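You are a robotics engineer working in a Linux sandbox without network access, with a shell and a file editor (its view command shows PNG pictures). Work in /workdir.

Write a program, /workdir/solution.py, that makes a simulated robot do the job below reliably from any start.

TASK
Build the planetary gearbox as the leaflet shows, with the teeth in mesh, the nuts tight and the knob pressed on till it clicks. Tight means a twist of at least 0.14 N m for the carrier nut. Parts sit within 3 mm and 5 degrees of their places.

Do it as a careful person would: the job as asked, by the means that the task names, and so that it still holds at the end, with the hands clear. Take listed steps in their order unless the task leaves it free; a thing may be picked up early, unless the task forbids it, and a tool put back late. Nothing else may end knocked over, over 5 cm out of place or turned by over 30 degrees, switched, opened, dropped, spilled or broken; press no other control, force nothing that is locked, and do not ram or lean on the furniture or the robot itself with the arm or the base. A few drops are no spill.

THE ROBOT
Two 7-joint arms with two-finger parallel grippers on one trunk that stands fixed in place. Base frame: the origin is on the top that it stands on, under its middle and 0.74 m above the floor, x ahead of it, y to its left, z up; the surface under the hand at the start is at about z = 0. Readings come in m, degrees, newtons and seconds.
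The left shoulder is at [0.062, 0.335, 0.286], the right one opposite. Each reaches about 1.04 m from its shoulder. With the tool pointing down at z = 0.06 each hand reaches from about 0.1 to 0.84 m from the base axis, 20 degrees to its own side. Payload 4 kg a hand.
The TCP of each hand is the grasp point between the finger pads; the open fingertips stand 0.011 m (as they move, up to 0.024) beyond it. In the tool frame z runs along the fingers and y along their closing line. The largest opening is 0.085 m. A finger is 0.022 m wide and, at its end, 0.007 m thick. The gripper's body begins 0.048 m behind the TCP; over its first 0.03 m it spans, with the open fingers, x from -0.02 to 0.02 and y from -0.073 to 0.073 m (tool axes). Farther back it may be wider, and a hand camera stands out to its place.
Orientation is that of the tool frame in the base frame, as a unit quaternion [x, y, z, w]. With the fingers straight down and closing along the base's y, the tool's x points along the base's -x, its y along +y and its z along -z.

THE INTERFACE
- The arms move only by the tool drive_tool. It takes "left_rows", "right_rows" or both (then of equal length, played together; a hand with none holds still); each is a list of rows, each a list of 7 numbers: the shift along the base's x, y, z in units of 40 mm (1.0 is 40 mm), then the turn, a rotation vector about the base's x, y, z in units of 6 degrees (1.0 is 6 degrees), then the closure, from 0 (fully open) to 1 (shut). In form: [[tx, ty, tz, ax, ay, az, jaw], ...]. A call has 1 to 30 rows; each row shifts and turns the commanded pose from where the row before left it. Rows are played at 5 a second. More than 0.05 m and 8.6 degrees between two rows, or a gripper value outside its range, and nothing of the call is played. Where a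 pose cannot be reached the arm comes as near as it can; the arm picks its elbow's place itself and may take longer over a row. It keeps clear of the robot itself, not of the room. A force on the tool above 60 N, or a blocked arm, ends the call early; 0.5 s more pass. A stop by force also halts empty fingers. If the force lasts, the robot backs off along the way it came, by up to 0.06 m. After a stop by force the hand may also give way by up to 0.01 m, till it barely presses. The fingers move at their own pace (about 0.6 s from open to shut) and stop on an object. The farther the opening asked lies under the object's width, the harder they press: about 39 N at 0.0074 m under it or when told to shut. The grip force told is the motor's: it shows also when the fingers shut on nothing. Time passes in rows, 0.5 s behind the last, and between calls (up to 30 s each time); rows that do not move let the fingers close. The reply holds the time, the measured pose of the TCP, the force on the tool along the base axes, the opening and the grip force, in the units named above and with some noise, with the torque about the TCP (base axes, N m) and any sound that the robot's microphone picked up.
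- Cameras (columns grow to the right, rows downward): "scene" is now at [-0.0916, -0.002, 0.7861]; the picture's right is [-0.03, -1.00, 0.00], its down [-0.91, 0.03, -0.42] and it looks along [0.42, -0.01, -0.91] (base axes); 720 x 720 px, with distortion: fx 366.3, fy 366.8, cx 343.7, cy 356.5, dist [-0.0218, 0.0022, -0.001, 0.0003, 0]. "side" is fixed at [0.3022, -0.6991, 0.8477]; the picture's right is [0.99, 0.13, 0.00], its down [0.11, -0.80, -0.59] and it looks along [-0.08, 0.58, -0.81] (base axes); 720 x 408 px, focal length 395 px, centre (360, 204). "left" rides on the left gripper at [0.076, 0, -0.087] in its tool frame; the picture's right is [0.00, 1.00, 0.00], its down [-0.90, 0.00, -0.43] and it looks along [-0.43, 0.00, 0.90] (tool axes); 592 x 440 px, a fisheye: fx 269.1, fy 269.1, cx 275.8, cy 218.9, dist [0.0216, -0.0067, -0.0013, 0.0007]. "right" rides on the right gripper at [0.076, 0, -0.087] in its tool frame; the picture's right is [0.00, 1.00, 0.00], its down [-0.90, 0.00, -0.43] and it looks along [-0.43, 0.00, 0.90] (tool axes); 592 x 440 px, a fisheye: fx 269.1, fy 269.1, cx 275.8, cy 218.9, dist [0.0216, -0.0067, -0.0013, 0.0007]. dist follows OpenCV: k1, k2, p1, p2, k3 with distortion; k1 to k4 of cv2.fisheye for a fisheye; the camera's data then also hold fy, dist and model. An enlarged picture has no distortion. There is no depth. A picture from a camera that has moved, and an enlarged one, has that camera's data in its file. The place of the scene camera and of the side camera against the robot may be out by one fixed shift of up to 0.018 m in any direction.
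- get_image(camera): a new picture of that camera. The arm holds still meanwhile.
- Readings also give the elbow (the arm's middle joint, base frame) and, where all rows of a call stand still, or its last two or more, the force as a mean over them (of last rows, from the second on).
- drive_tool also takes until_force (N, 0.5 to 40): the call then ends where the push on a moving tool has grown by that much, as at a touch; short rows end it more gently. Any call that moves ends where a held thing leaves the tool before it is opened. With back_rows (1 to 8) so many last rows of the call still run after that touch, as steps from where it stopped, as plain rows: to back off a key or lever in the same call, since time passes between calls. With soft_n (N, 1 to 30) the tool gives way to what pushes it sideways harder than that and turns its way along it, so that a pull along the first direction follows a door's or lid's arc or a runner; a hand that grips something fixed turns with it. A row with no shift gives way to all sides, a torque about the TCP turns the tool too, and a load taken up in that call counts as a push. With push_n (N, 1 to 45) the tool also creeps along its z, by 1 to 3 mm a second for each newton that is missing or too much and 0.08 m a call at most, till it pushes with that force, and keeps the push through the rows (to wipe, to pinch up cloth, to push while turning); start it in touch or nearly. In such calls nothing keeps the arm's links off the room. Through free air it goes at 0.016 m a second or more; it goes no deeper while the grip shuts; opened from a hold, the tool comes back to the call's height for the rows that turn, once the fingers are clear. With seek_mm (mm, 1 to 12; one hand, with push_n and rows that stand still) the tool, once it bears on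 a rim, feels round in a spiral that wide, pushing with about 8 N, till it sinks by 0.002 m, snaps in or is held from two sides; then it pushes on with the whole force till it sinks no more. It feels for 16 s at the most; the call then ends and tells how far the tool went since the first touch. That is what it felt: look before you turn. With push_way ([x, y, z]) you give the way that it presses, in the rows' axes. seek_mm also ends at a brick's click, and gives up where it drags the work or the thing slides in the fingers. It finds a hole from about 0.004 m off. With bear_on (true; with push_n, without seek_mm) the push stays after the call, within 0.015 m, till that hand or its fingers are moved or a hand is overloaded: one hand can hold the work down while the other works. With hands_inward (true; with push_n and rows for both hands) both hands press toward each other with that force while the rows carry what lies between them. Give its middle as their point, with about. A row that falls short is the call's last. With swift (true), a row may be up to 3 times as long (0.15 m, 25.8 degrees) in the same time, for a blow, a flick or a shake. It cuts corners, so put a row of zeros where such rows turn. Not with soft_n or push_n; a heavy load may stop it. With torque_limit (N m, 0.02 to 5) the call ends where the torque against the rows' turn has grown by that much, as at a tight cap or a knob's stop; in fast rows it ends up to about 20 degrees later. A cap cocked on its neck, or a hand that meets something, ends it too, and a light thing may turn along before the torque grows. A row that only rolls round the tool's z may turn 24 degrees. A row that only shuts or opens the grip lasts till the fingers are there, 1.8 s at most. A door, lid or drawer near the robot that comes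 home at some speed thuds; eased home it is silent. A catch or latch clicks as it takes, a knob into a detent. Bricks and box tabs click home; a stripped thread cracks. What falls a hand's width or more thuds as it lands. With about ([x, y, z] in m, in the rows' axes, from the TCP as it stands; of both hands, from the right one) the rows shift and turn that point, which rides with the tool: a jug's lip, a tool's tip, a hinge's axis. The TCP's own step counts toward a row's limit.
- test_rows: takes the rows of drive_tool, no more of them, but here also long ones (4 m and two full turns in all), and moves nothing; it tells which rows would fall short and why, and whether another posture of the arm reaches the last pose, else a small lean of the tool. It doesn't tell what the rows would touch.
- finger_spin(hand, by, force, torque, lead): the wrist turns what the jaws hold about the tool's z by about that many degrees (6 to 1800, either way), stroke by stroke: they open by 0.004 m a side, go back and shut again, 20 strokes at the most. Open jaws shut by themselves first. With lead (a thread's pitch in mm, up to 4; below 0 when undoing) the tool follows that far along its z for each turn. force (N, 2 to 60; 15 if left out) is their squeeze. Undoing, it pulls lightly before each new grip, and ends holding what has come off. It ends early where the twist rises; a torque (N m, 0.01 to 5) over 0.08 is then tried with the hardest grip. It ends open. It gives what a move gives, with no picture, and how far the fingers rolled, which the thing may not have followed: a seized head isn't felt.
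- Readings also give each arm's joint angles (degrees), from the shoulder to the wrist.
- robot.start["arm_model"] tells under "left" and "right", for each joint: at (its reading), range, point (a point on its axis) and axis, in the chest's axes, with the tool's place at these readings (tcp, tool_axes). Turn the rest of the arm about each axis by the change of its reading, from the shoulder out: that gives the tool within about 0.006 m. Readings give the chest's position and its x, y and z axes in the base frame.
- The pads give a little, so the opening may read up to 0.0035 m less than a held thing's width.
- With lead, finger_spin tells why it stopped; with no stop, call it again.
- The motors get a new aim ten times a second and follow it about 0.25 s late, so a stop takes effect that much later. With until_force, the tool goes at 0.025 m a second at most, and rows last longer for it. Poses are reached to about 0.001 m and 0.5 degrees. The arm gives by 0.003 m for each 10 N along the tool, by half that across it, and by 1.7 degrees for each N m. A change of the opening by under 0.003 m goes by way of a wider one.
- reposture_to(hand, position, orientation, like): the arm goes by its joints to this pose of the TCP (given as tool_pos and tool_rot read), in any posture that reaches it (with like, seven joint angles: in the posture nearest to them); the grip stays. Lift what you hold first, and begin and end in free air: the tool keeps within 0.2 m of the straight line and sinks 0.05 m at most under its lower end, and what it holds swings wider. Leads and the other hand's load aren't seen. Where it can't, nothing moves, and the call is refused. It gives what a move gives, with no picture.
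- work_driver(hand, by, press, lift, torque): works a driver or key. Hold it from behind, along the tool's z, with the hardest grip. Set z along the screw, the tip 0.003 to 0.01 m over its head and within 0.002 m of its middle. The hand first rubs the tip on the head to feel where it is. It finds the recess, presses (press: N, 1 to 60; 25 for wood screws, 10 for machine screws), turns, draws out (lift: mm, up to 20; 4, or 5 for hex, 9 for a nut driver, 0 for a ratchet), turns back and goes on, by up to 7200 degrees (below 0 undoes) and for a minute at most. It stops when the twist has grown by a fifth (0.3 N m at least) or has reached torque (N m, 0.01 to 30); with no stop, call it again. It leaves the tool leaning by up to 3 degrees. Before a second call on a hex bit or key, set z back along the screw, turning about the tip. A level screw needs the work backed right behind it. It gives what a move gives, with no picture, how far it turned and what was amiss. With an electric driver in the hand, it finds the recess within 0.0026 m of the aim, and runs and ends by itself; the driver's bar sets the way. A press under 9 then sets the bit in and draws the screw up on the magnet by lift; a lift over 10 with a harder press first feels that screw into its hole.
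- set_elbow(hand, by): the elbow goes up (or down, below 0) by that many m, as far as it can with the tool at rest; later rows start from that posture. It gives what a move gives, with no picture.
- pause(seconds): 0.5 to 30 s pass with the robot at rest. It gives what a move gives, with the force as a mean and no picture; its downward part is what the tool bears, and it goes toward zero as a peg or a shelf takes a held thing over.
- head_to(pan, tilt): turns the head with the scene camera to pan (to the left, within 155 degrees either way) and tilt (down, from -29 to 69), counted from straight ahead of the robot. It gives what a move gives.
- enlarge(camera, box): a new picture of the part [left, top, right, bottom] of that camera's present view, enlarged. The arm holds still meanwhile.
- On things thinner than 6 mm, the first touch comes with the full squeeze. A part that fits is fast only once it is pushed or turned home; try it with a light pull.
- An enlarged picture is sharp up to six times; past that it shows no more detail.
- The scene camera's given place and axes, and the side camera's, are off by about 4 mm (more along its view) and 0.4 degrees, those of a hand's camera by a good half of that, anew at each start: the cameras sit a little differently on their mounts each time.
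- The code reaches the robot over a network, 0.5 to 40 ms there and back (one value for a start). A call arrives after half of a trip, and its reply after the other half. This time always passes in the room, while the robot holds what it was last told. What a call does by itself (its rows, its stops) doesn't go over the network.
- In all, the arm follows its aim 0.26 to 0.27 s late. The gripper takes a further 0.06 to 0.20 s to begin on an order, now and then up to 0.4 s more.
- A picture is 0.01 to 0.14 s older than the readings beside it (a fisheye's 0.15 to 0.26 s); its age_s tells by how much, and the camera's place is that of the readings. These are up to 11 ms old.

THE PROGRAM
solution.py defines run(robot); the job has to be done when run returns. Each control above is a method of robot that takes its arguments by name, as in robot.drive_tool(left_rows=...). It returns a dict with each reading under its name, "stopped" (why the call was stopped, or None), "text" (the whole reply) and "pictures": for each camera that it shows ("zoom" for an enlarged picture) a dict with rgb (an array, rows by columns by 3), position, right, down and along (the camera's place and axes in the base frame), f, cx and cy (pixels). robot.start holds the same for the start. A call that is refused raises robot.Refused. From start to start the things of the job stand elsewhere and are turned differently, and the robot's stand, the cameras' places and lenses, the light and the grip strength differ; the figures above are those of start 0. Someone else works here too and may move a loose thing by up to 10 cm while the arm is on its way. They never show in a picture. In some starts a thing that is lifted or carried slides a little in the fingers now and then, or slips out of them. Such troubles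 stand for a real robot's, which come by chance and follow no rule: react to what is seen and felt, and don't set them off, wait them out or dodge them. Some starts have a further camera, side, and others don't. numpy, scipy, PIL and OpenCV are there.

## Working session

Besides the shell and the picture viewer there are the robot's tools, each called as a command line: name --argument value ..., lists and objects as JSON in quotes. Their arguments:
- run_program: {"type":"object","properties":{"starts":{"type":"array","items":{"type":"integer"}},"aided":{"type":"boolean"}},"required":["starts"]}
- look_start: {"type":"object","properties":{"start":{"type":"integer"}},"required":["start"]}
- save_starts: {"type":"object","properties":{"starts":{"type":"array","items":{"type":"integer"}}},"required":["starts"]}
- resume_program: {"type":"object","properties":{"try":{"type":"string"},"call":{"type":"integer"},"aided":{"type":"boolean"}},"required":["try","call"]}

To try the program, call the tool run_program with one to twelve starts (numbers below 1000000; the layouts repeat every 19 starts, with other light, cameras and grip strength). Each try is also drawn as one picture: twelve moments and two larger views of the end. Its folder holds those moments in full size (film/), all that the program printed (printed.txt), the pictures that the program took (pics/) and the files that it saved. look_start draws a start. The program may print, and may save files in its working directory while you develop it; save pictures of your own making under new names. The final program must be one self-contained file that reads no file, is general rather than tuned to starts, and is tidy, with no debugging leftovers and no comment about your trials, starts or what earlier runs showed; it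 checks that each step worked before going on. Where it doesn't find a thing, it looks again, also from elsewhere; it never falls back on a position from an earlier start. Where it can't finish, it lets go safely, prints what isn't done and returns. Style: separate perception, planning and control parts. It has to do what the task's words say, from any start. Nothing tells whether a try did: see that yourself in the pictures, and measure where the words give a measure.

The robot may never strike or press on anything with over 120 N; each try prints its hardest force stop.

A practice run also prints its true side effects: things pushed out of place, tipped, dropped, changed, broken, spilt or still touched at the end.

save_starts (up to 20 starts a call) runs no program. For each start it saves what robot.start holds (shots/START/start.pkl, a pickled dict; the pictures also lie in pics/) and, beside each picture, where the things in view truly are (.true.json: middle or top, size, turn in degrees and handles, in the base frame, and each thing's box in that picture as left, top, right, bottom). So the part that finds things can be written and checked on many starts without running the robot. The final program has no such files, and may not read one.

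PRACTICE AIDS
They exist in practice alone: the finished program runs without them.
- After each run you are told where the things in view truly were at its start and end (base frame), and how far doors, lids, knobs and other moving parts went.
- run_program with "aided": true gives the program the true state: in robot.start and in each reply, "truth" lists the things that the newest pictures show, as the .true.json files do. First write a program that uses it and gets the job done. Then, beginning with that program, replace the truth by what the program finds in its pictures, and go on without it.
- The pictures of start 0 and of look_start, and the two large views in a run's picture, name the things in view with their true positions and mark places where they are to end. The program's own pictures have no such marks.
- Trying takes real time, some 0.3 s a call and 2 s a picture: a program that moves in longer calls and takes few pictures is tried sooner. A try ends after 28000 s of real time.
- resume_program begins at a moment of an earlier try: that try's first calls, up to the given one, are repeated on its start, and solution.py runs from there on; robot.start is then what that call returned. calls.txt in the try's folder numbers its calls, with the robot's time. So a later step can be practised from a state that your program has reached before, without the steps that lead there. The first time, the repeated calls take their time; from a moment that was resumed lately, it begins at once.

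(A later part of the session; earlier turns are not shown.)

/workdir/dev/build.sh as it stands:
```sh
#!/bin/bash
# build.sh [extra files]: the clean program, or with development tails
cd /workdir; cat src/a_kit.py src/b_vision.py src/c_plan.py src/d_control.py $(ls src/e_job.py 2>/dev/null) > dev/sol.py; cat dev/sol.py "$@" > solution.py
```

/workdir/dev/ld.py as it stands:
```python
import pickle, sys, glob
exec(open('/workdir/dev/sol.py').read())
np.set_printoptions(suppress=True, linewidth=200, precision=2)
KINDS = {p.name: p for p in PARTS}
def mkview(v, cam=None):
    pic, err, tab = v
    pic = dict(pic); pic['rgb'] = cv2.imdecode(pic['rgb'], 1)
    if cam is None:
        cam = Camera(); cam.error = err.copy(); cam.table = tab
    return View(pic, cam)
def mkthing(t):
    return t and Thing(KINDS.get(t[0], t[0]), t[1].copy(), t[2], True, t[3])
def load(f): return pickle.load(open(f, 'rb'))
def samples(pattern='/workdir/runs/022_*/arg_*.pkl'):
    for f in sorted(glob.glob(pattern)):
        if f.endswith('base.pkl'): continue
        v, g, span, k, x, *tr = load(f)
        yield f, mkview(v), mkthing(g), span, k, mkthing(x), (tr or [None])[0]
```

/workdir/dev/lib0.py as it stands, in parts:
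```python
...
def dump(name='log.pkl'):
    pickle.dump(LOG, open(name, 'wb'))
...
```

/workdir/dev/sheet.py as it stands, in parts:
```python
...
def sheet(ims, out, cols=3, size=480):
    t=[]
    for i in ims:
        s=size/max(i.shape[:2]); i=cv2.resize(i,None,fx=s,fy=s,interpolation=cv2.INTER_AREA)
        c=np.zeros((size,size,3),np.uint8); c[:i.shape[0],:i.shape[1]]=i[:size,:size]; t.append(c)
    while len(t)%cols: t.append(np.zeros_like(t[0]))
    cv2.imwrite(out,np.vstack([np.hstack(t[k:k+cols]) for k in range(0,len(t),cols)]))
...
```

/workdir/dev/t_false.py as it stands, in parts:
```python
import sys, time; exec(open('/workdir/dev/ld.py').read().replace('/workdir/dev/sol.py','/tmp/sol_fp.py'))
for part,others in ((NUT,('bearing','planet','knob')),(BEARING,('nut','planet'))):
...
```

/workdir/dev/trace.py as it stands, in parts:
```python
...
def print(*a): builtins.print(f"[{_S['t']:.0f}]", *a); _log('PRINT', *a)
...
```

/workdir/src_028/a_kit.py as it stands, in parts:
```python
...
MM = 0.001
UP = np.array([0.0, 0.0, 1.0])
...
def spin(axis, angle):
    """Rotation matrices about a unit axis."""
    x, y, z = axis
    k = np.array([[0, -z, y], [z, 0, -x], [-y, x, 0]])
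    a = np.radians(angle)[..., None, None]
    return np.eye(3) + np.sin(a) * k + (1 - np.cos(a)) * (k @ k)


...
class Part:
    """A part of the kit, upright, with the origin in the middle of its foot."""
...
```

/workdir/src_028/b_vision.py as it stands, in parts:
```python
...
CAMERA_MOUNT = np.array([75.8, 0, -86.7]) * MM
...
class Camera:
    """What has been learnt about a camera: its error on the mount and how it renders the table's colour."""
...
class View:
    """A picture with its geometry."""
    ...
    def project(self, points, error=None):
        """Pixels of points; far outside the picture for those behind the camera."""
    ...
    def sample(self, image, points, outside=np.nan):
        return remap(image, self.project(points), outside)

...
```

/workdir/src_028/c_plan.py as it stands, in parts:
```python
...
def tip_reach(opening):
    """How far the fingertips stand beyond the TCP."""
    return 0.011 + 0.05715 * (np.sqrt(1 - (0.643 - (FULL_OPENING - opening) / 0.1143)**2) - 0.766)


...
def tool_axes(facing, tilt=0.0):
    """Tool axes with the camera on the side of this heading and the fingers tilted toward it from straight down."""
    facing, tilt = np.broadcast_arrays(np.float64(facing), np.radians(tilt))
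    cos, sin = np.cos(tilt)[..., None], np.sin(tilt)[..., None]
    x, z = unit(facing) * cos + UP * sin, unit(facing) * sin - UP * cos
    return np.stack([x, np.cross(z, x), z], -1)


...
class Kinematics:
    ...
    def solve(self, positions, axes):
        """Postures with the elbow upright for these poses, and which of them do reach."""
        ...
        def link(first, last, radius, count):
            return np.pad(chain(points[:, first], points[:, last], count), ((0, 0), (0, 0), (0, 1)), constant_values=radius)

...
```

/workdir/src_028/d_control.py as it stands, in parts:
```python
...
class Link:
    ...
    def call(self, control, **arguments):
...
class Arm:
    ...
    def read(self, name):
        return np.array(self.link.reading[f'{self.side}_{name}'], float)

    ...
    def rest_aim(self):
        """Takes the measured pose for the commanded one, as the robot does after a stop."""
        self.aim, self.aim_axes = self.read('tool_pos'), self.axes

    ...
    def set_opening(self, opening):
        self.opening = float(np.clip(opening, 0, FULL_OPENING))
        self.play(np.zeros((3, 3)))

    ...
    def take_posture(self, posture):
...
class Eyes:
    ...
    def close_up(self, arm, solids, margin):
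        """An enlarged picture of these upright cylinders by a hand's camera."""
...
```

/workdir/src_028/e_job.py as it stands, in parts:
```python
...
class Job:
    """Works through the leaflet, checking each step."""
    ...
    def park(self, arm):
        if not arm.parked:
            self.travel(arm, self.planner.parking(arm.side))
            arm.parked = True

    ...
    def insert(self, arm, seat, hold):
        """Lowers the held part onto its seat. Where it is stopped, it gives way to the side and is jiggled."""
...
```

View /workdir/pics/s.png

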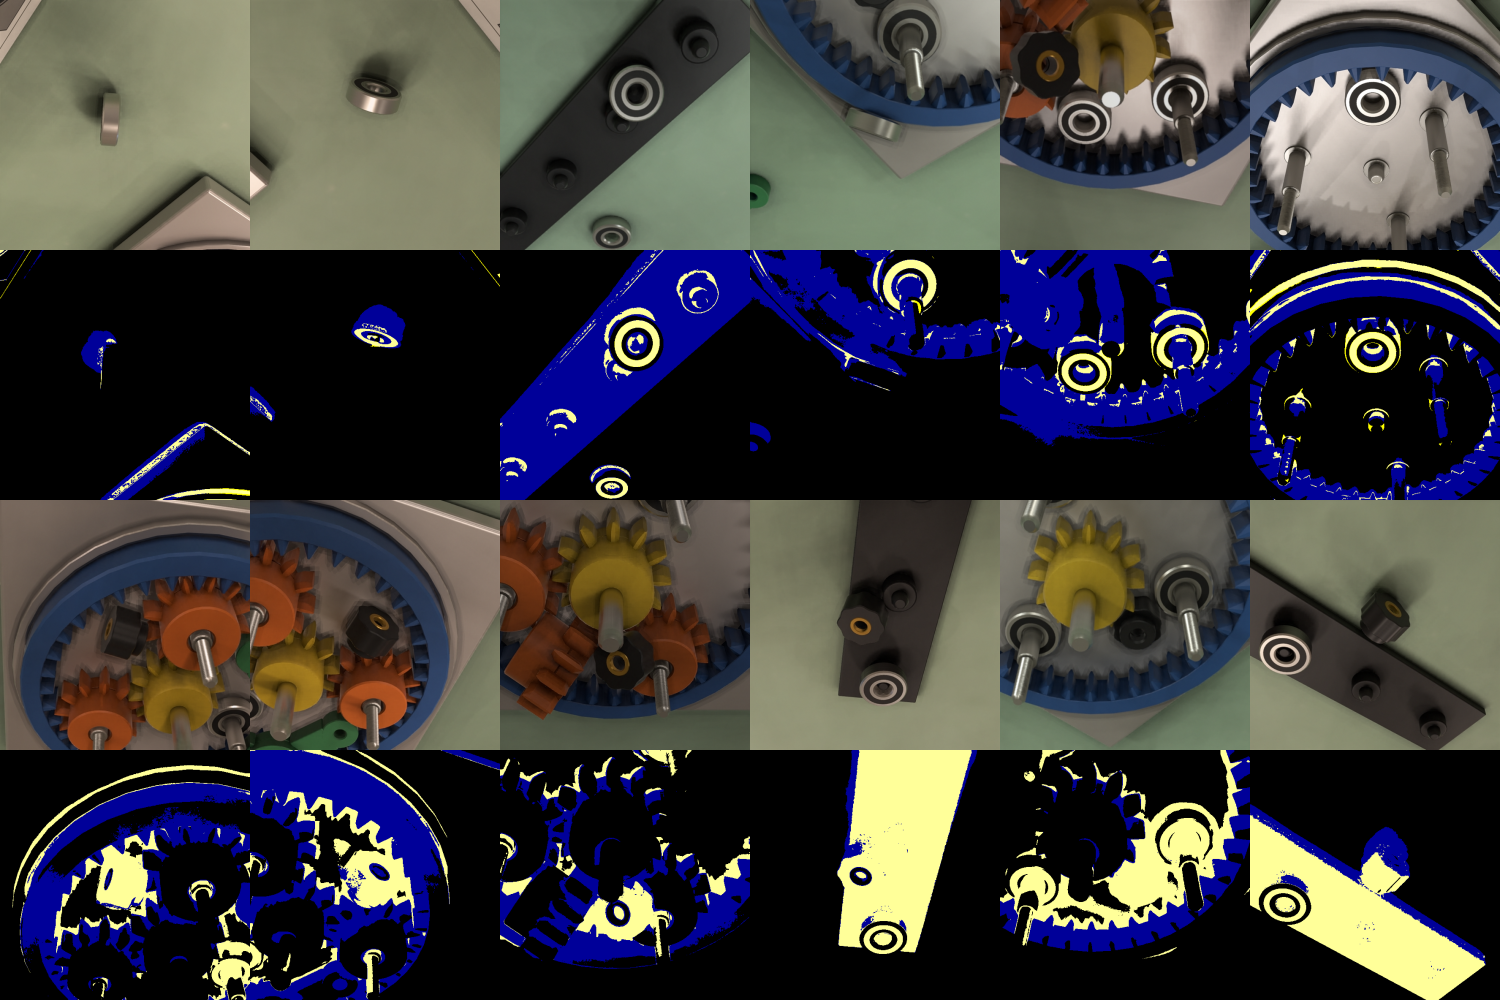

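```bash
cd /workdir && cat > dev/dsheet.py <<'EOF'
import sys; exec(open('/workdir/dev/ld.py').read())
sys.path.insert(0,'/workdir/dev'); from sheet import sheet
ims=[]
for f in sys.argv[3:]:
    d=load(f)
    for k,v in enumerate(d['views'][:int(sys.argv[1])]):
        i=mkview(v).picture['rgb'][...,::-1].copy(); cv2.putText(i,f"{f.split('start')[1][:3]}/{f.split('_')[-2]} {d['true'] and d['true']['tilt']}",(5,30),0,1.1,(0,255,255),2); ims.append(i)
sheet(ims,'/workdir/pics/s.png',int(sys.argv[2]),1400//int(sys.argv[2]))
EOF
python dev/dsheet.py 2 4 $(ls runs/028_start114/stray_*carrier.pkl | tail -1) $(ls runs/028_start121/stray_*carrier.pkl | tail -1) $(ls runs/028_start119/stray_*planet.pkl | tail -1) $(ls runs/028_start127/stray_*.pkl | tail -1) $(ls runs/028_start130/stray_*.pkl | tail -1) $(ls runs/028_start120/stray_*.pkl | sed -n 2p)
```

```text
(no output)
```

View /workdir/pics/s.png

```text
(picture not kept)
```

```bash
cd /workdir && echo "--118"; grep -E "PRINT|STRAY|hover planet" runs/028_start118/log.txt | sed -n '/planet gear slipped/,$p' | head -22 | cut -c1-170; echo "--120"; grep -E "PRINT|STRAY|TOUCH|hover bearing" runs/028_start120/log.txt | sed -n '/bearing slipped/,$p' | head -36 | cut -c1-170; echo "--131"; grep -E "finger|PRINT|TOUCH nut|== nut" runs/028_start131/log.txt | sed -n '/== nut on pin 1/,$p' | cut -c1-250 | sed 's/n1 d\[0.0, 0.0, 0.0\] r0//; s/F\[[^]]*\] q\[[^]]*\]//; s/{[^}]*}//' | head -30
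```

```text
--118
PRINT Trying again: the planet gear slipped out of the fingers
  STRAY planet span 0.025 at [432.0, -29.0] score 1.23 ([426.0, -27.0, 15.0], 'tilt', 178, 'footz', -1.0) TRUE ([426.0, -28.0, 11.0], 180, 0.0) cpu 4
 hover planet gear left f345 t-40 s1 c2.3 at [180.0, 311.0, 0.0]
 hover planet gear left f320 t-40 s1 c2.3 at [370.0, 140.0, 0.0]
 hover planet gear left f330 t0 s1 c1.0 at [370.0, 140.0, 0.0]
 hover planet gear left f658 t0 s1 c7.0 at [274.0, -70.0, 16.0]
 hover planet gear left f658 t0 s1 c7.0 at [275.0, -69.0, 16.0]
 hover planet gear right f435 t-40 s1 c14.9 lean-179 at [426.0, -27.0, -1.0]
 hover planet gear right f300 t55 s1 c3.8 lean-84 at [430.0, 50.0, 0.0]
  STRAY planet span 0.025 at [430.0, 50.0] score 1.21 ([462.0, 15.0, 15.0], 'tilt', 180, 'footz', -0.8) TRUE ([462.0, 15.0, 11.0], 180, 0.0) cpu 2
 hover planet gear right f189 t-40 s1 c15.1 lean180 at [462.0, 15.0, -1.0]
 hover planet gear right f320 t55 s1 c3.8 lean-85 at [460.0, 140.0, 0.0]
  STRAY planet span 0.025 at [460.0, 140.0] score 1.18 ([491.0, 114.0, 15.0], 'tilt', 179, 'footz', -1.0) TRUE ([492.0, 113.0, 11.0], 180, 0.0) cpu 2
 hover planet gear left f475 t-40 s1 c15.0 lean-180 at [491.0, 114.0, -1.0]
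 hover planet gear left f80 t55 s1 c4.6 lean-85 at [430.0, 80.0, 0.0]
  STRAY planet span 0.025 at [430.0, 80.0] score 1.19 ([435.0, 127.0, 16.0], 'tilt', 175, 'footz', -0.9) TRUE ([435.0, 128.0, 11.0], 180, 0.0) cpu 2
 hover planet gear left f269 t-40 s1 c14.3 lean-175 at [435.0, 127.0, -1.0]
 hover planet gear left f80 t55 s1 c4.9 lean-80 at [430.0, 110.0, 0.0]
  STRAY planet span 0.025 at [430.0, 110.0] score 1.21 ([436.0, 153.0, 15.0], 'tilt', 178, 'footz', -0.9) TRUE ([436.0, 153.0, 11.0], 180, 0.0) cpu 2
 hover planet gear left f275 t-40 s1 c14.7 lean-178 at [436.0, 153.0, -1.0]
 hover planet gear left f80 t55 s1 c4.9 lean-83 at [430.0, 110.0, 0.0]
  STRAY planet span 0.025 at [430.0, 110.0] score 1.21 ([427.0, 162.0, 16.0], 'tilt', 178, 'footz', -0.9) TRUE ([428.0, 162.0, 11.0], 180, 0.0) cpu 2
--120
PRINT Trying again: the bearing slipped out of the fingers
  STRAY bearing span 0.025 at [240.0, -58.0] score 0.35 ([223.0, -65.0, 78.0], 'tilt', 55, 'footz', 67.5) TRUE ([95.0, -71.0, 16.0], 0, 12.0) cpu 11
  STRAY bearing span 0.025 at [275.0, -13.0] score 0.42 ([260.0, -15.0, 73.0], 'tilt', 59, 'footz', 62.1) TRUE ([306.0, 123.0, 19.0], 0, 15.0) cpu 10
  STRAY bearing span 0.025 at [295.0, -65.0] score 0.33 ([294.0, -39.0, 78.0], 'tilt', 55, 'footz', 67.0) TRUE ([306.0, 123.0, 19.0], 0, 15.0) cpu 13
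  STRAY bearing span 0.09 at [233.0, 130.0] score 0.41 ([232.0, 134.0, 25.0], 'tilt', 64, 'footz', 14.1) TRUE ([239.0, 132.0, 25.0], 90, 13.0) cpu 11
  STRAY bearing span 0.09 at [281.0, 148.0] score 0.50 ([239.0, 132.0, 25.0], 'tilt', 89, 'footz', 14.4) TRUE ([239.0, 132.0, 25.0], 90, 13.0) cpu 9
  STRAY bearing span 0.025 at [239.0, 132.0] score 0.41 ([239.0, 127.0, 16.0], 'tilt', 54, 'footz', 5.4) TRUE ([239.0, 132.0, 25.0], 90, 13.0) cpu 10
  STRAY bearing span 0.09 at [168.0, 2.0] score 0.41 ([130.0, -35.0, 8.0], 'tilt', 35, 'footz', -0.9) TRUE ([95.0, -71.0, 16.0], 0, 12.0) cpu 11
  STRAY bearing span 0.09 at [84.0, -82.0] score 0.40 ([158.0, -15.0, 10.0], 'tilt', 43, 'footz', 0.1) TRUE ([95.0, -71.0, 16.0], 0, 12.0) cpu 12
  STRAY bearing span 0.09 at [366.0, 149.0] score 0.39 ([302.0, 205.0, 11.0], 'tilt', 67, 'footz', -0.6) TRUE ([280.0, 148.0, 19.0], 0, 15.0) cpu 13
  STRAY bearing span 0.09 at [280.0, 233.0] score 0.49 ([240.0, 132.0, 26.0], 'tilt', 89, 'footz', 14.7) TRUE ([239.0, 132.0, 25.0], 90, 13.0) cpu 13
  STRAY bearing span 0.025 at [240.0, 132.0] score 0.40 ([239.0, 127.0, 17.0], 'tilt', 55, 'footz', 5.6) TRUE ([239.0, 132.0, 25.0], 90, 13.0) cpu 12
  STRAY bearing span 0.09 at [196.0, 147.0] score 0.35 ([219.0, 48.0, 40.0], 'tilt', 41, 'footz', 29.7) TRUE ([239.0, 132.0, 25.0], 90, 13.0) cpu 13
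  STRAY bearing span 0.09 at [281.0, 63.0] score 0.56 ([238.0, 131.0, 25.0], 'tilt', 90, 'footz', 14.3) TRUE ([239.0, 132.0, 25.0], 90, 13.0) cpu 12
  STRAY bearing span 0.025 at [238.0, 131.0] score 0.41 ([239.0, 127.0, 16.0], 'tilt', 54, 'footz', 5.4) TRUE ([239.0, 132.0, 25.0], 90, 13.0) cpu 10
  STRAY bearing span 0.025 at [-102.0, 72.0] score 0.63 ([-101.0, 94.0, 46.0], 'tilt', 75, 'footz', 34.5) TRUE ([64.0, -102.0, 16.0], 0, 12.0) cpu 9
  STRAY bearing span 0.025 at [375.0, 355.0] score 0.10 ([347.0, 335.0, 17.0], 'tilt', 80, 'footz', 5.5) TRUE ([280.0, 148.0, 19.0], 0, 15.0) cpu 12
 hover bearing left f255 t0 s1 c3.0 at [64.0, -102.0, 12.0]
 hover bearing left f616 t0 s1 c1.9 at [289.0, 183.0, 28.0]
 hover bearing left f616 t0 s1 c1.9 at [289.0, 184.0, 28.0]
  TOUCH bearing on pin 2 -0.2
  STRAY bearing span 0.09 at [289.0, 183.0] score 0.63 ([239.0, 132.0, 25.0], 'tilt', 89, 'footz', 14.0) TRUE ([239.0, 132.0, 25.0], 90, 13.0) cpu 12
  STRAY bearing span 0.025 at [239.0, 132.0] score 0.41 ([239.0, 127.0, 17.0], 'tilt', 52, 'footz', 5.8) TRUE ([239.0, 132.0, 25.0], 90, 13.0) cpu 9
  STRAY bearing span 0.09 at [280.0, 149.0] score 0.50 ([239.0, 132.0, 25.0], 'tilt', 88, 'footz', 14.1) TRUE ([239.0, 132.0, 25.0], 90, 13.0) cpu 9
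  STRAY bearing span 0.025 at [239.0, 132.0] score 0.39 ([233.0, 136.0, 24.0], 'tilt', 10, 'footz', 19.1) TRUE ([239.0, 132.0, 25.0], 90, 13.0) cpu 7
  STRAY bearing span 0.09 at [168.0, 2.0] score 0.42 ([158.0, -8.0, 12.0], 'tilt', 74, 'footz', 0.2) TRUE ([95.0, -70.0, 16.0], 0, 12.0) cpu 12
  STRAY bearing span 0.09 at [84.0, -82.0] score 0.39 ([63.0, -101.0, 11.0], 'tilt', 80, 'footz', -0.9) TRUE ([95.0, -70.0, 16.0], 0, 12.0) cpu 11
  STRAY bearing span 0.09 at [365.0, 150.0] score 0.34 ([324.0, 194.0, 17.0], 'tilt', 83, 'footz', 5.7) TRUE ([289.0, 183.0, 19.0], 0, 15.0) cpu 11
  STRAY bearing span 0.09 at [279.0, 234.0] score 0.50 ([239.0, 133.0, 26.0], 'tilt', 90, 'footz', 14.9) TRUE ([239.0, 132.0, 25.0], 90, 13.0) cpu 11
  STRAY bearing span 0.025 at [239.0, 133.0] score 0.41 ([239.0, 127.0, 17.0], 'tilt', 55, 'footz', 6.3) TRUE ([239.0, 132.0, 25.0], 90, 13.0) cpu 9
  STRAY bearing span 0.09 at [195.0, 148.0] score 0.35 ([217.0, 48.0, 37.0], 'tilt', 41, 'footz', 27.4) TRUE ([239.0, 132.0, 25.0], 90, 13.0) cpu 10
  STRAY bearing span 0.09 at [281.0, 64.0] score 0.59 ([239.0, 132.0, 25.0], 'tilt', 90, 'footz', 14.0) TRUE ([239.0, 132.0, 25.0], 90, 13.0) cpu 9
  STRAY bearing span 0.025 at [239.0, 132.0] score 0.40 ([239.0, 132.0, 25.0], 'tilt', 88, 'footz', 14.0) TRUE ([239.0, 132.0, 25.0], 90, 13.0) cpu 7
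  STRAY bearing span 0.025 at [240.0, -58.0] score 0.35 ([240.0, -22.0, 61.0], 'tilt', 73, 'footz', 49.3) TRUE ([239.0, 132.0, 25.0], 90, 13.0) cpu 9
  STRAY bearing span 0.025 at [273.0, -13.0] score 0.45 ([257.0, -14.0, 70.0], 'tilt', 60, 'footz', 58.9) TRUE ([239.0, 132.0, 25.0], 90, 13.0) cpu 9
  STRAY bearing span 0.025 at [295.0, -65.0] score 0.32 ([298.0, -35.0, 72.0], 'tilt', 54, 'footz', 61.2) TRUE ([306.0, 123.0, 19.0], 0, 15.0) cpu 9
--131
== nut on pin 1 t1054.6
  TOUCH nut on pin 1 4.5
  #626 t1169.3 finger l   p[217.4, -5.4, 80.9] w30.9  fingers rolled: 900.0 strokes: 6
  #629 t1231.2 finger l   p[217.9, -6.3, 77.9] w30.1  fingers rolled: 820.0 strokes: 6
  #632 t1303.0 finger l   p[216.6, -5.3, 77.5] w30.1  fingers rolled: 552.0 strokes: 7 stopped: the twist at the wrist rose to the torque asked for
  #635 t1383.2 finger l   p[214.9, -4.2, 80.7] w30.8  fingers rolled: 599.0 strokes: 9
  #638 t1410.3 finger l   p[215.8, -4.2, 78.5] w30.8  fingers rolled: 113.0 strokes: 4 stopped: the twist at the wrist rose to the torque asked for
  TOUCH nut on pin 1 0.1
== nut on pin 2 t1426.6
  TOUCH nut on pin 2 4.5
  #683 t1539.9 finger r   p[265.5, -42.3, 78.3] w30.4  fingers rolled: 900.0 strokes: 6
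  #685 t1600.8 finger r   p[265.7, -43.2, 79.5] w30.0  fingers rolled: 820.0 strokes: 6
  #688 t1685.2 finger r   p[265.9, -42.9, 76.8] w30.0  fingers rolled: 655.0 strokes: 7
  #690 t1753.0 finger r   p[264.8, -42.3, 77.4] w30.9  fingers rolled: 486.0 strokes: 6
  #692 t1819.6 finger r   p[266.0, -43.3, 78.8] w30.9  fingers rolled: 407.0 strokes: 8
  #695 t1895.0 finger r   p[266.5, -44.3, 78.2] w30.9  fingers rolled: 477.0 strokes: 9
  #698 t1960.5 finger r   p[266.3, -44.2, 77.6] w30.9  fingers rolled: 521.0 strokes: 8
PRINT Trying again: the nut on pin 2 does not come tight
== nut on pin 2 t1960.5
  TOUCH nut on pin 2 -0.2
  #712 t2025.4 finger r   p[265.8, -44.1, 78.8] w30.1  fingers rolled: 313.0 strokes: 4 stopped: the twist at the wrist rose to the torque asked for
  #715 t2087.1 finger r   p[265.6, -44.3, 78.3] w30.7  fingers rolled: 690.0 strokes: 5
  #718 t2151.1 finger r   p[265.8, -44.0, 79.0] w30.7  fingers rolled: 531.0 strokes: 5
  #721 t2181.3 finger r   p[266.1, -44.1, 78.0] w30.7  fingers rolled: 134.0 strokes: 3 stopped: the twist at the wrist rose to the torque asked for
  TOUCH nut on pin 2 -0.4
== nut on pin 3 t2199.1
  TOUCH nut on pin 3 4.7
  #784 t2352.3 finger l   p[273.3, 18.7, 79.4] w30.7  fingers rolled: 870.0 strokes: 6
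  #786 t2423.7 finger l   p[273.6, 19.1, 77.7] w30.7  fingers rolled: 900.0 strokes: 6
  #789 t2482.0 finger l   p[273.6, 19.7, 76.4] w30.7  fingers rolled: 398.0 strokes: 6 stopped: the twist at the wrist rose to the torque asked for
```

```bash
cd /workdir
python -c "import mujoco" 2>&1 | tail -1; cat > /tmp/fing.py <<'EOF'

import pickle
def run(robot):
    job = Job(robot); arm = job.arms['right']; out = []
    cam = np.array(robot.start['pictures']['scene']['position'])
    job.park(job.arms['left'])
    p = np.array([0.27, -0.02, 0.33]); ray = (p - cam) / np.linalg.norm(p - cam)
    z = np.array([0.0, 1, 0]); z -= ray * (z @ ray); z /= np.linalg.norm(z)
    for tag, x in (('front', ray), ('edge', np.cross(z, ray))):
        axes = np.stack([x, np.cross(z, x), z], 1)
        r = job.link.call('reposture_to', hand='right', position=p.tolist(), orientation=Rotation.from_matrix(axes).as_quat().tolist())
        arm.rest_aim()
        for w in (0.025, 0.0) if tag == 'front' else (0.025,):
            arm.set_opening(w); job.link.call('pause', seconds=1)
            pic = job.link.call('get_image', camera='scene')['pictures']['scene']; v = View(pic, Camera())
            c = v.project(arm.position - 0.02 * arm.axes[:, 2])
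            zoom = job.link.call('enlarge', camera='scene', box=[int(c[0] - 55), int(c[1] - 55), int(c[0] + 55), int(c[1] + 55)])['pictures']['zoom']
            out.append((tag, arm.width, arm.position, arm.axes, zoom))
    pickle.dump(out, open('fing.pkl', 'wb'))
EOF
dev/build.sh /tmp/fing.py
```

```text
(no output)
```

run_program --starts '[0]' --aided true

```text
start 0: the program crashed; ended at 8 s after 2 calls; force stops 0; side effects: none; picture: runs/029_start0/film.png
truly, at the start (base frame, m): gearbox base middle [0.264, -0.051, 0.03], turned -91.0 degrees; ring gear middle [0.19, 0.18, 0.008], turned -95.0 degrees; ball bearing middle [0.225, -0.173, 0.016], turned -81.0 degrees; ball bearing middle [0.232, -0.216, 0.016], turned -81.0 degrees; ball bearing middle [0.239, -0.26, 0.016], turned -81.0 degrees; ball bearing middle [0.247, -0.303, 0.016], turned -81.0 degrees; ball bearing middle [0.254, -0.346, 0.016], turned -81.0 degrees; sun gear middle [0.359, -0.224, 0.024], turned -119.0 degrees; planet gear middle [0.228, 0.344, 0.011], turned -177.0 degrees; planet gear middle [0.319, 0.274, 0.011], turned -137.0 degrees; planet gear middle [0.101, 0.023, 0.011], turned 125.0 degrees; planet carrier middle [0.493, -0.444, 0.006], turned 179.0 degrees; carrier nut middle [0.397, 0.037, 0.007], turned 179.0 degrees; carrier nut middle [0.406, -0.412, 0.007], turned -98.0 degrees; carrier nut middle [0.412, -0.145, 0.007], turned 40.0 degrees; drive knob middle [0.362, -0.352, 0.009], turned -5.0 degrees
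truly, at the end (base frame, m): gearbox base middle [0.264, -0.051, 0.03], turned -91.0 degrees; ring gear middle [0.19, 0.18, 0.008], turned -95.0 degrees; ball bearing middle [0.225, -0.173, 0.016], turned -81.0 degrees; ball bearing middle [0.232, -0.216, 0.016], turned -81.0 degrees; ball bearing middle [0.239, -0.26, 0.016], turned -81.0 degrees; ball bearing middle [0.247, -0.303, 0.016], turned -81.0 degrees; ball bearing middle [0.254, -0.346, 0.016], turned -81.0 degrees; sun gear middle [0.359, -0.224, 0.024], turned -119.0 degrees; planet gear middle [0.228, 0.344, 0.011], turned -177.0 degrees; planet gear middle [0.319, 0.274, 0.011], turned -137.0 degrees; planet gear middle [0.101, 0.023, 0.011], turned 125.0 degrees; planet carrier middle [0.493, -0.444, 0.006], turned 179.0 degrees; carrier nut middle [0.397, 0.037, 0.007], turned 179.0 degrees; carrier nut middle [0.406, -0.412, 0.007], turned -98.0 degrees; carrier nut middle [0.412, -0.145, 0.007], turned 40.0 degrees; drive knob middle [0.362, -0.352, 0.009], turned -5.0 degrees
Traceback (most recent call last):
  File "solution.py", line 2043, in run
    r = job.link.call('reposture_to', hand='right', position=p.tolist(), orientation=Rotation.from_matrix(axes).as_quat().tolist())
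  File "solution.py", line 1430, in call
    raise Setback(f'{control} was refused: {refusal}') from None
<run_path>.Setback: reposture_to was refused: it found no way there; nothing moved
```

```bash
cd /workdir && cat > /tmp/fing.py <<'EOF'

import pickle
def run(robot):
    job = Job(robot); arm, eye = job.arms['right'], job.arms['left']; out = []
    job.park(eye); job.park(arm)
    p = np.array([0.45, -0.03, 0.2]); A = tool_axes(90., 45.); L = tool_axes(-90., 45.)
    cam = p - 0.02 * A[:, 2] - 0.22 * L[:, 2]
    def go(a, pos, axes):
        q, ok = a.kinematics.solve(pos[None], axes[None]); print(ok, q.round()); a.take_posture(q[0])
    go(eye, cam - L @ CAMERA_MOUNT, L); job.eyes.lenses['left'] = robot.start['pictures']['left']
    for tag, roll in (('front', 0.), ('edge', 90.)):
        go(arm, p, A @ spin(UP, np.float64(roll)))
        for w in (0.025, 0.0) if tag == 'front' else (0.025,):
            arm.set_opening(w); c = arm.position - 0.02 * arm.axes[:, 2]
            v = job.eyes.close_up(eye, np.array([[c[0], c[1], 0.06, c[2] + h] for h in (-0.02, 0.02)]), 0)
            out.append((tag, arm.width, arm.position, arm.axes, v.picture))
    pickle.dump(out, open('fing.pkl', 'wb'))
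EOF
dev/build.sh /tmp/fing.py
```

```text
(no output)
```

run_program --starts '[0]' --aided true

```text
start 0: the program ran to its end; ended at 43 s after 14 calls; force stops 0; side effects: none; picture: runs/030_start0/film.png
truly, at the start (base frame, m): gearbox base middle [0.264, -0.051, 0.03], turned -91.0 degrees; ring gear middle [0.19, 0.18, 0.008], turned -95.0 degrees; ball bearing middle [0.225, -0.173, 0.016], turned -81.0 degrees; ball bearing middle [0.232, -0.216, 0.016], turned -81.0 degrees; ball bearing middle [0.239, -0.26, 0.016], turned -81.0 degrees; ball bearing middle [0.247, -0.303, 0.016], turned -81.0 degrees; ball bearing middle [0.254, -0.346, 0.016], turned -81.0 degrees; sun gear middle [0.359, -0.224, 0.024], turned -119.0 degrees; planet gear middle [0.228, 0.344, 0.011], turned -177.0 degrees; planet gear middle [0.319, 0.274, 0.011], turned -137.0 degrees; planet gear middle [0.101, 0.023, 0.011], turned 125.0 degrees; planet carrier middle [0.493, -0.444, 0.006], turned 179.0 degrees; carrier nut middle [0.397, 0.037, 0.007], turned 179.0 degrees; carrier nut middle [0.406, -0.412, 0.007], turned -98.0 degrees; carrier nut middle [0.412, -0.145, 0.007], turned 40.0 degrees; drive knob middle [0.362, -0.352, 0.009], turned -5.0 degrees
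truly, at the end (base frame, m): gearbox base middle [0.264, -0.051, 0.03], turned -91.0 degrees; ring gear middle [0.19, 0.18, 0.008], turned -95.0 degrees; ball bearing middle [0.225, -0.173, 0.016], turned -81.0 degrees; ball bearing middle [0.232, -0.216, 0.016], turned -81.0 degrees; ball bearing middle [0.239, -0.26, 0.016], turned -81.0 degrees; ball bearing middle [0.247, -0.303, 0.016], turned -81.0 degrees; ball bearing middle [0.254, -0.346, 0.016], turned -81.0 degrees; sun gear middle [0.359, -0.224, 0.024], turned -119.0 degrees; planet gear middle [0.228, 0.344, 0.011], turned -177.0 degrees; planet gear middle [0.319, 0.274, 0.011], turned -137.0 degrees; planet gear middle [0.101, 0.023, 0.011], turned 125.0 degrees; planet carrier middle [0.493, -0.444, 0.006], turned 179.0 degrees; carrier nut middle [0.397, 0.037, 0.007], turned 179.0 degrees; carrier nut middle [0.406, -0.412, 0.007], turned -98.0 degrees; carrier nut middle [0.412, -0.145, 0.007], turned 40.0 degrees; drive knob middle [0.362, -0.352, 0.009], turned -5.0 degrees
[ True] [[  1.  21.   0. 110. -53.  62. 121.]]
[ True] [[ 12.  28.   0. 112. -63.  51. 125.]]
[ True] [[ 12.  28.   0. 112. -63.  51.  35.]]
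```

```bash
cd /workdir && cat > /tmp/fv.py <<'EOF'
exec(open('/workdir/dev/ld.py').read())
out = load('/workdir/runs/030_start0/fing.pkl'); ims = []
for tag, w, p, A, pic in out:
    v = View(pic, Camera()); tip = tip_reach(w); S = 7
    a, up = np.meshgrid(np.arange(-55, 55, 1 / S), np.arange(75, -8, -1 / S))
    e = A[:, 1] if tag == 'front' else A[:, 0]; n = A[:, 0] if tag == 'front' else A[:, 1]
    n = n * np.sign(n @ (v.origin - p)); d = .011 if tag == 'front' else w / 2 + .007
    pts = p + d * n + a[..., None] * MM * e + (tip - up[..., None] * MM) * A[:, 2]
    im = v.sample(pic['rgb'].astype(np.float32), pts, 0); im = (255 * (im / 255)**.55).astype(np.uint8)[..., ::-1].copy()
    for u in range(0, 71, 10): y = int((75 - u) * S); cv2.line(im, (0, y), (770, y), (0, 255, 255), 1); cv2.putText(im, str(u), (2, y - 2), 0, .5, (0, 255, 255), 1)
    for k in range(-50, 51, 10): x = int((k + 55) * S); cv2.line(im, (x, 0), (x, 600), (0, 255, 255), 1); cv2.putText(im, str(k), (x + 2, 575), 0, .5, (0, 255, 255), 1)
    ims.append(im); print(tag, w, np.linalg.norm(v.origin - p), (v.origin - p) @ A)
cv2.imwrite('/workdir/pics/s.png', np.vstack([np.hstack(ims[:2]), np.hstack([ims[2], ims[2] * 0])]))
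EOF
python /tmp/fv.py
```

```text
front 0.0252 0.22142723409734405 [ 0.22 -0.   -0.02]
front 0.0 0.22142723409734405 [ 0.22 -0.   -0.02]
edge 0.025 0.22106987583114981 [ 0.   -0.22 -0.02]
```

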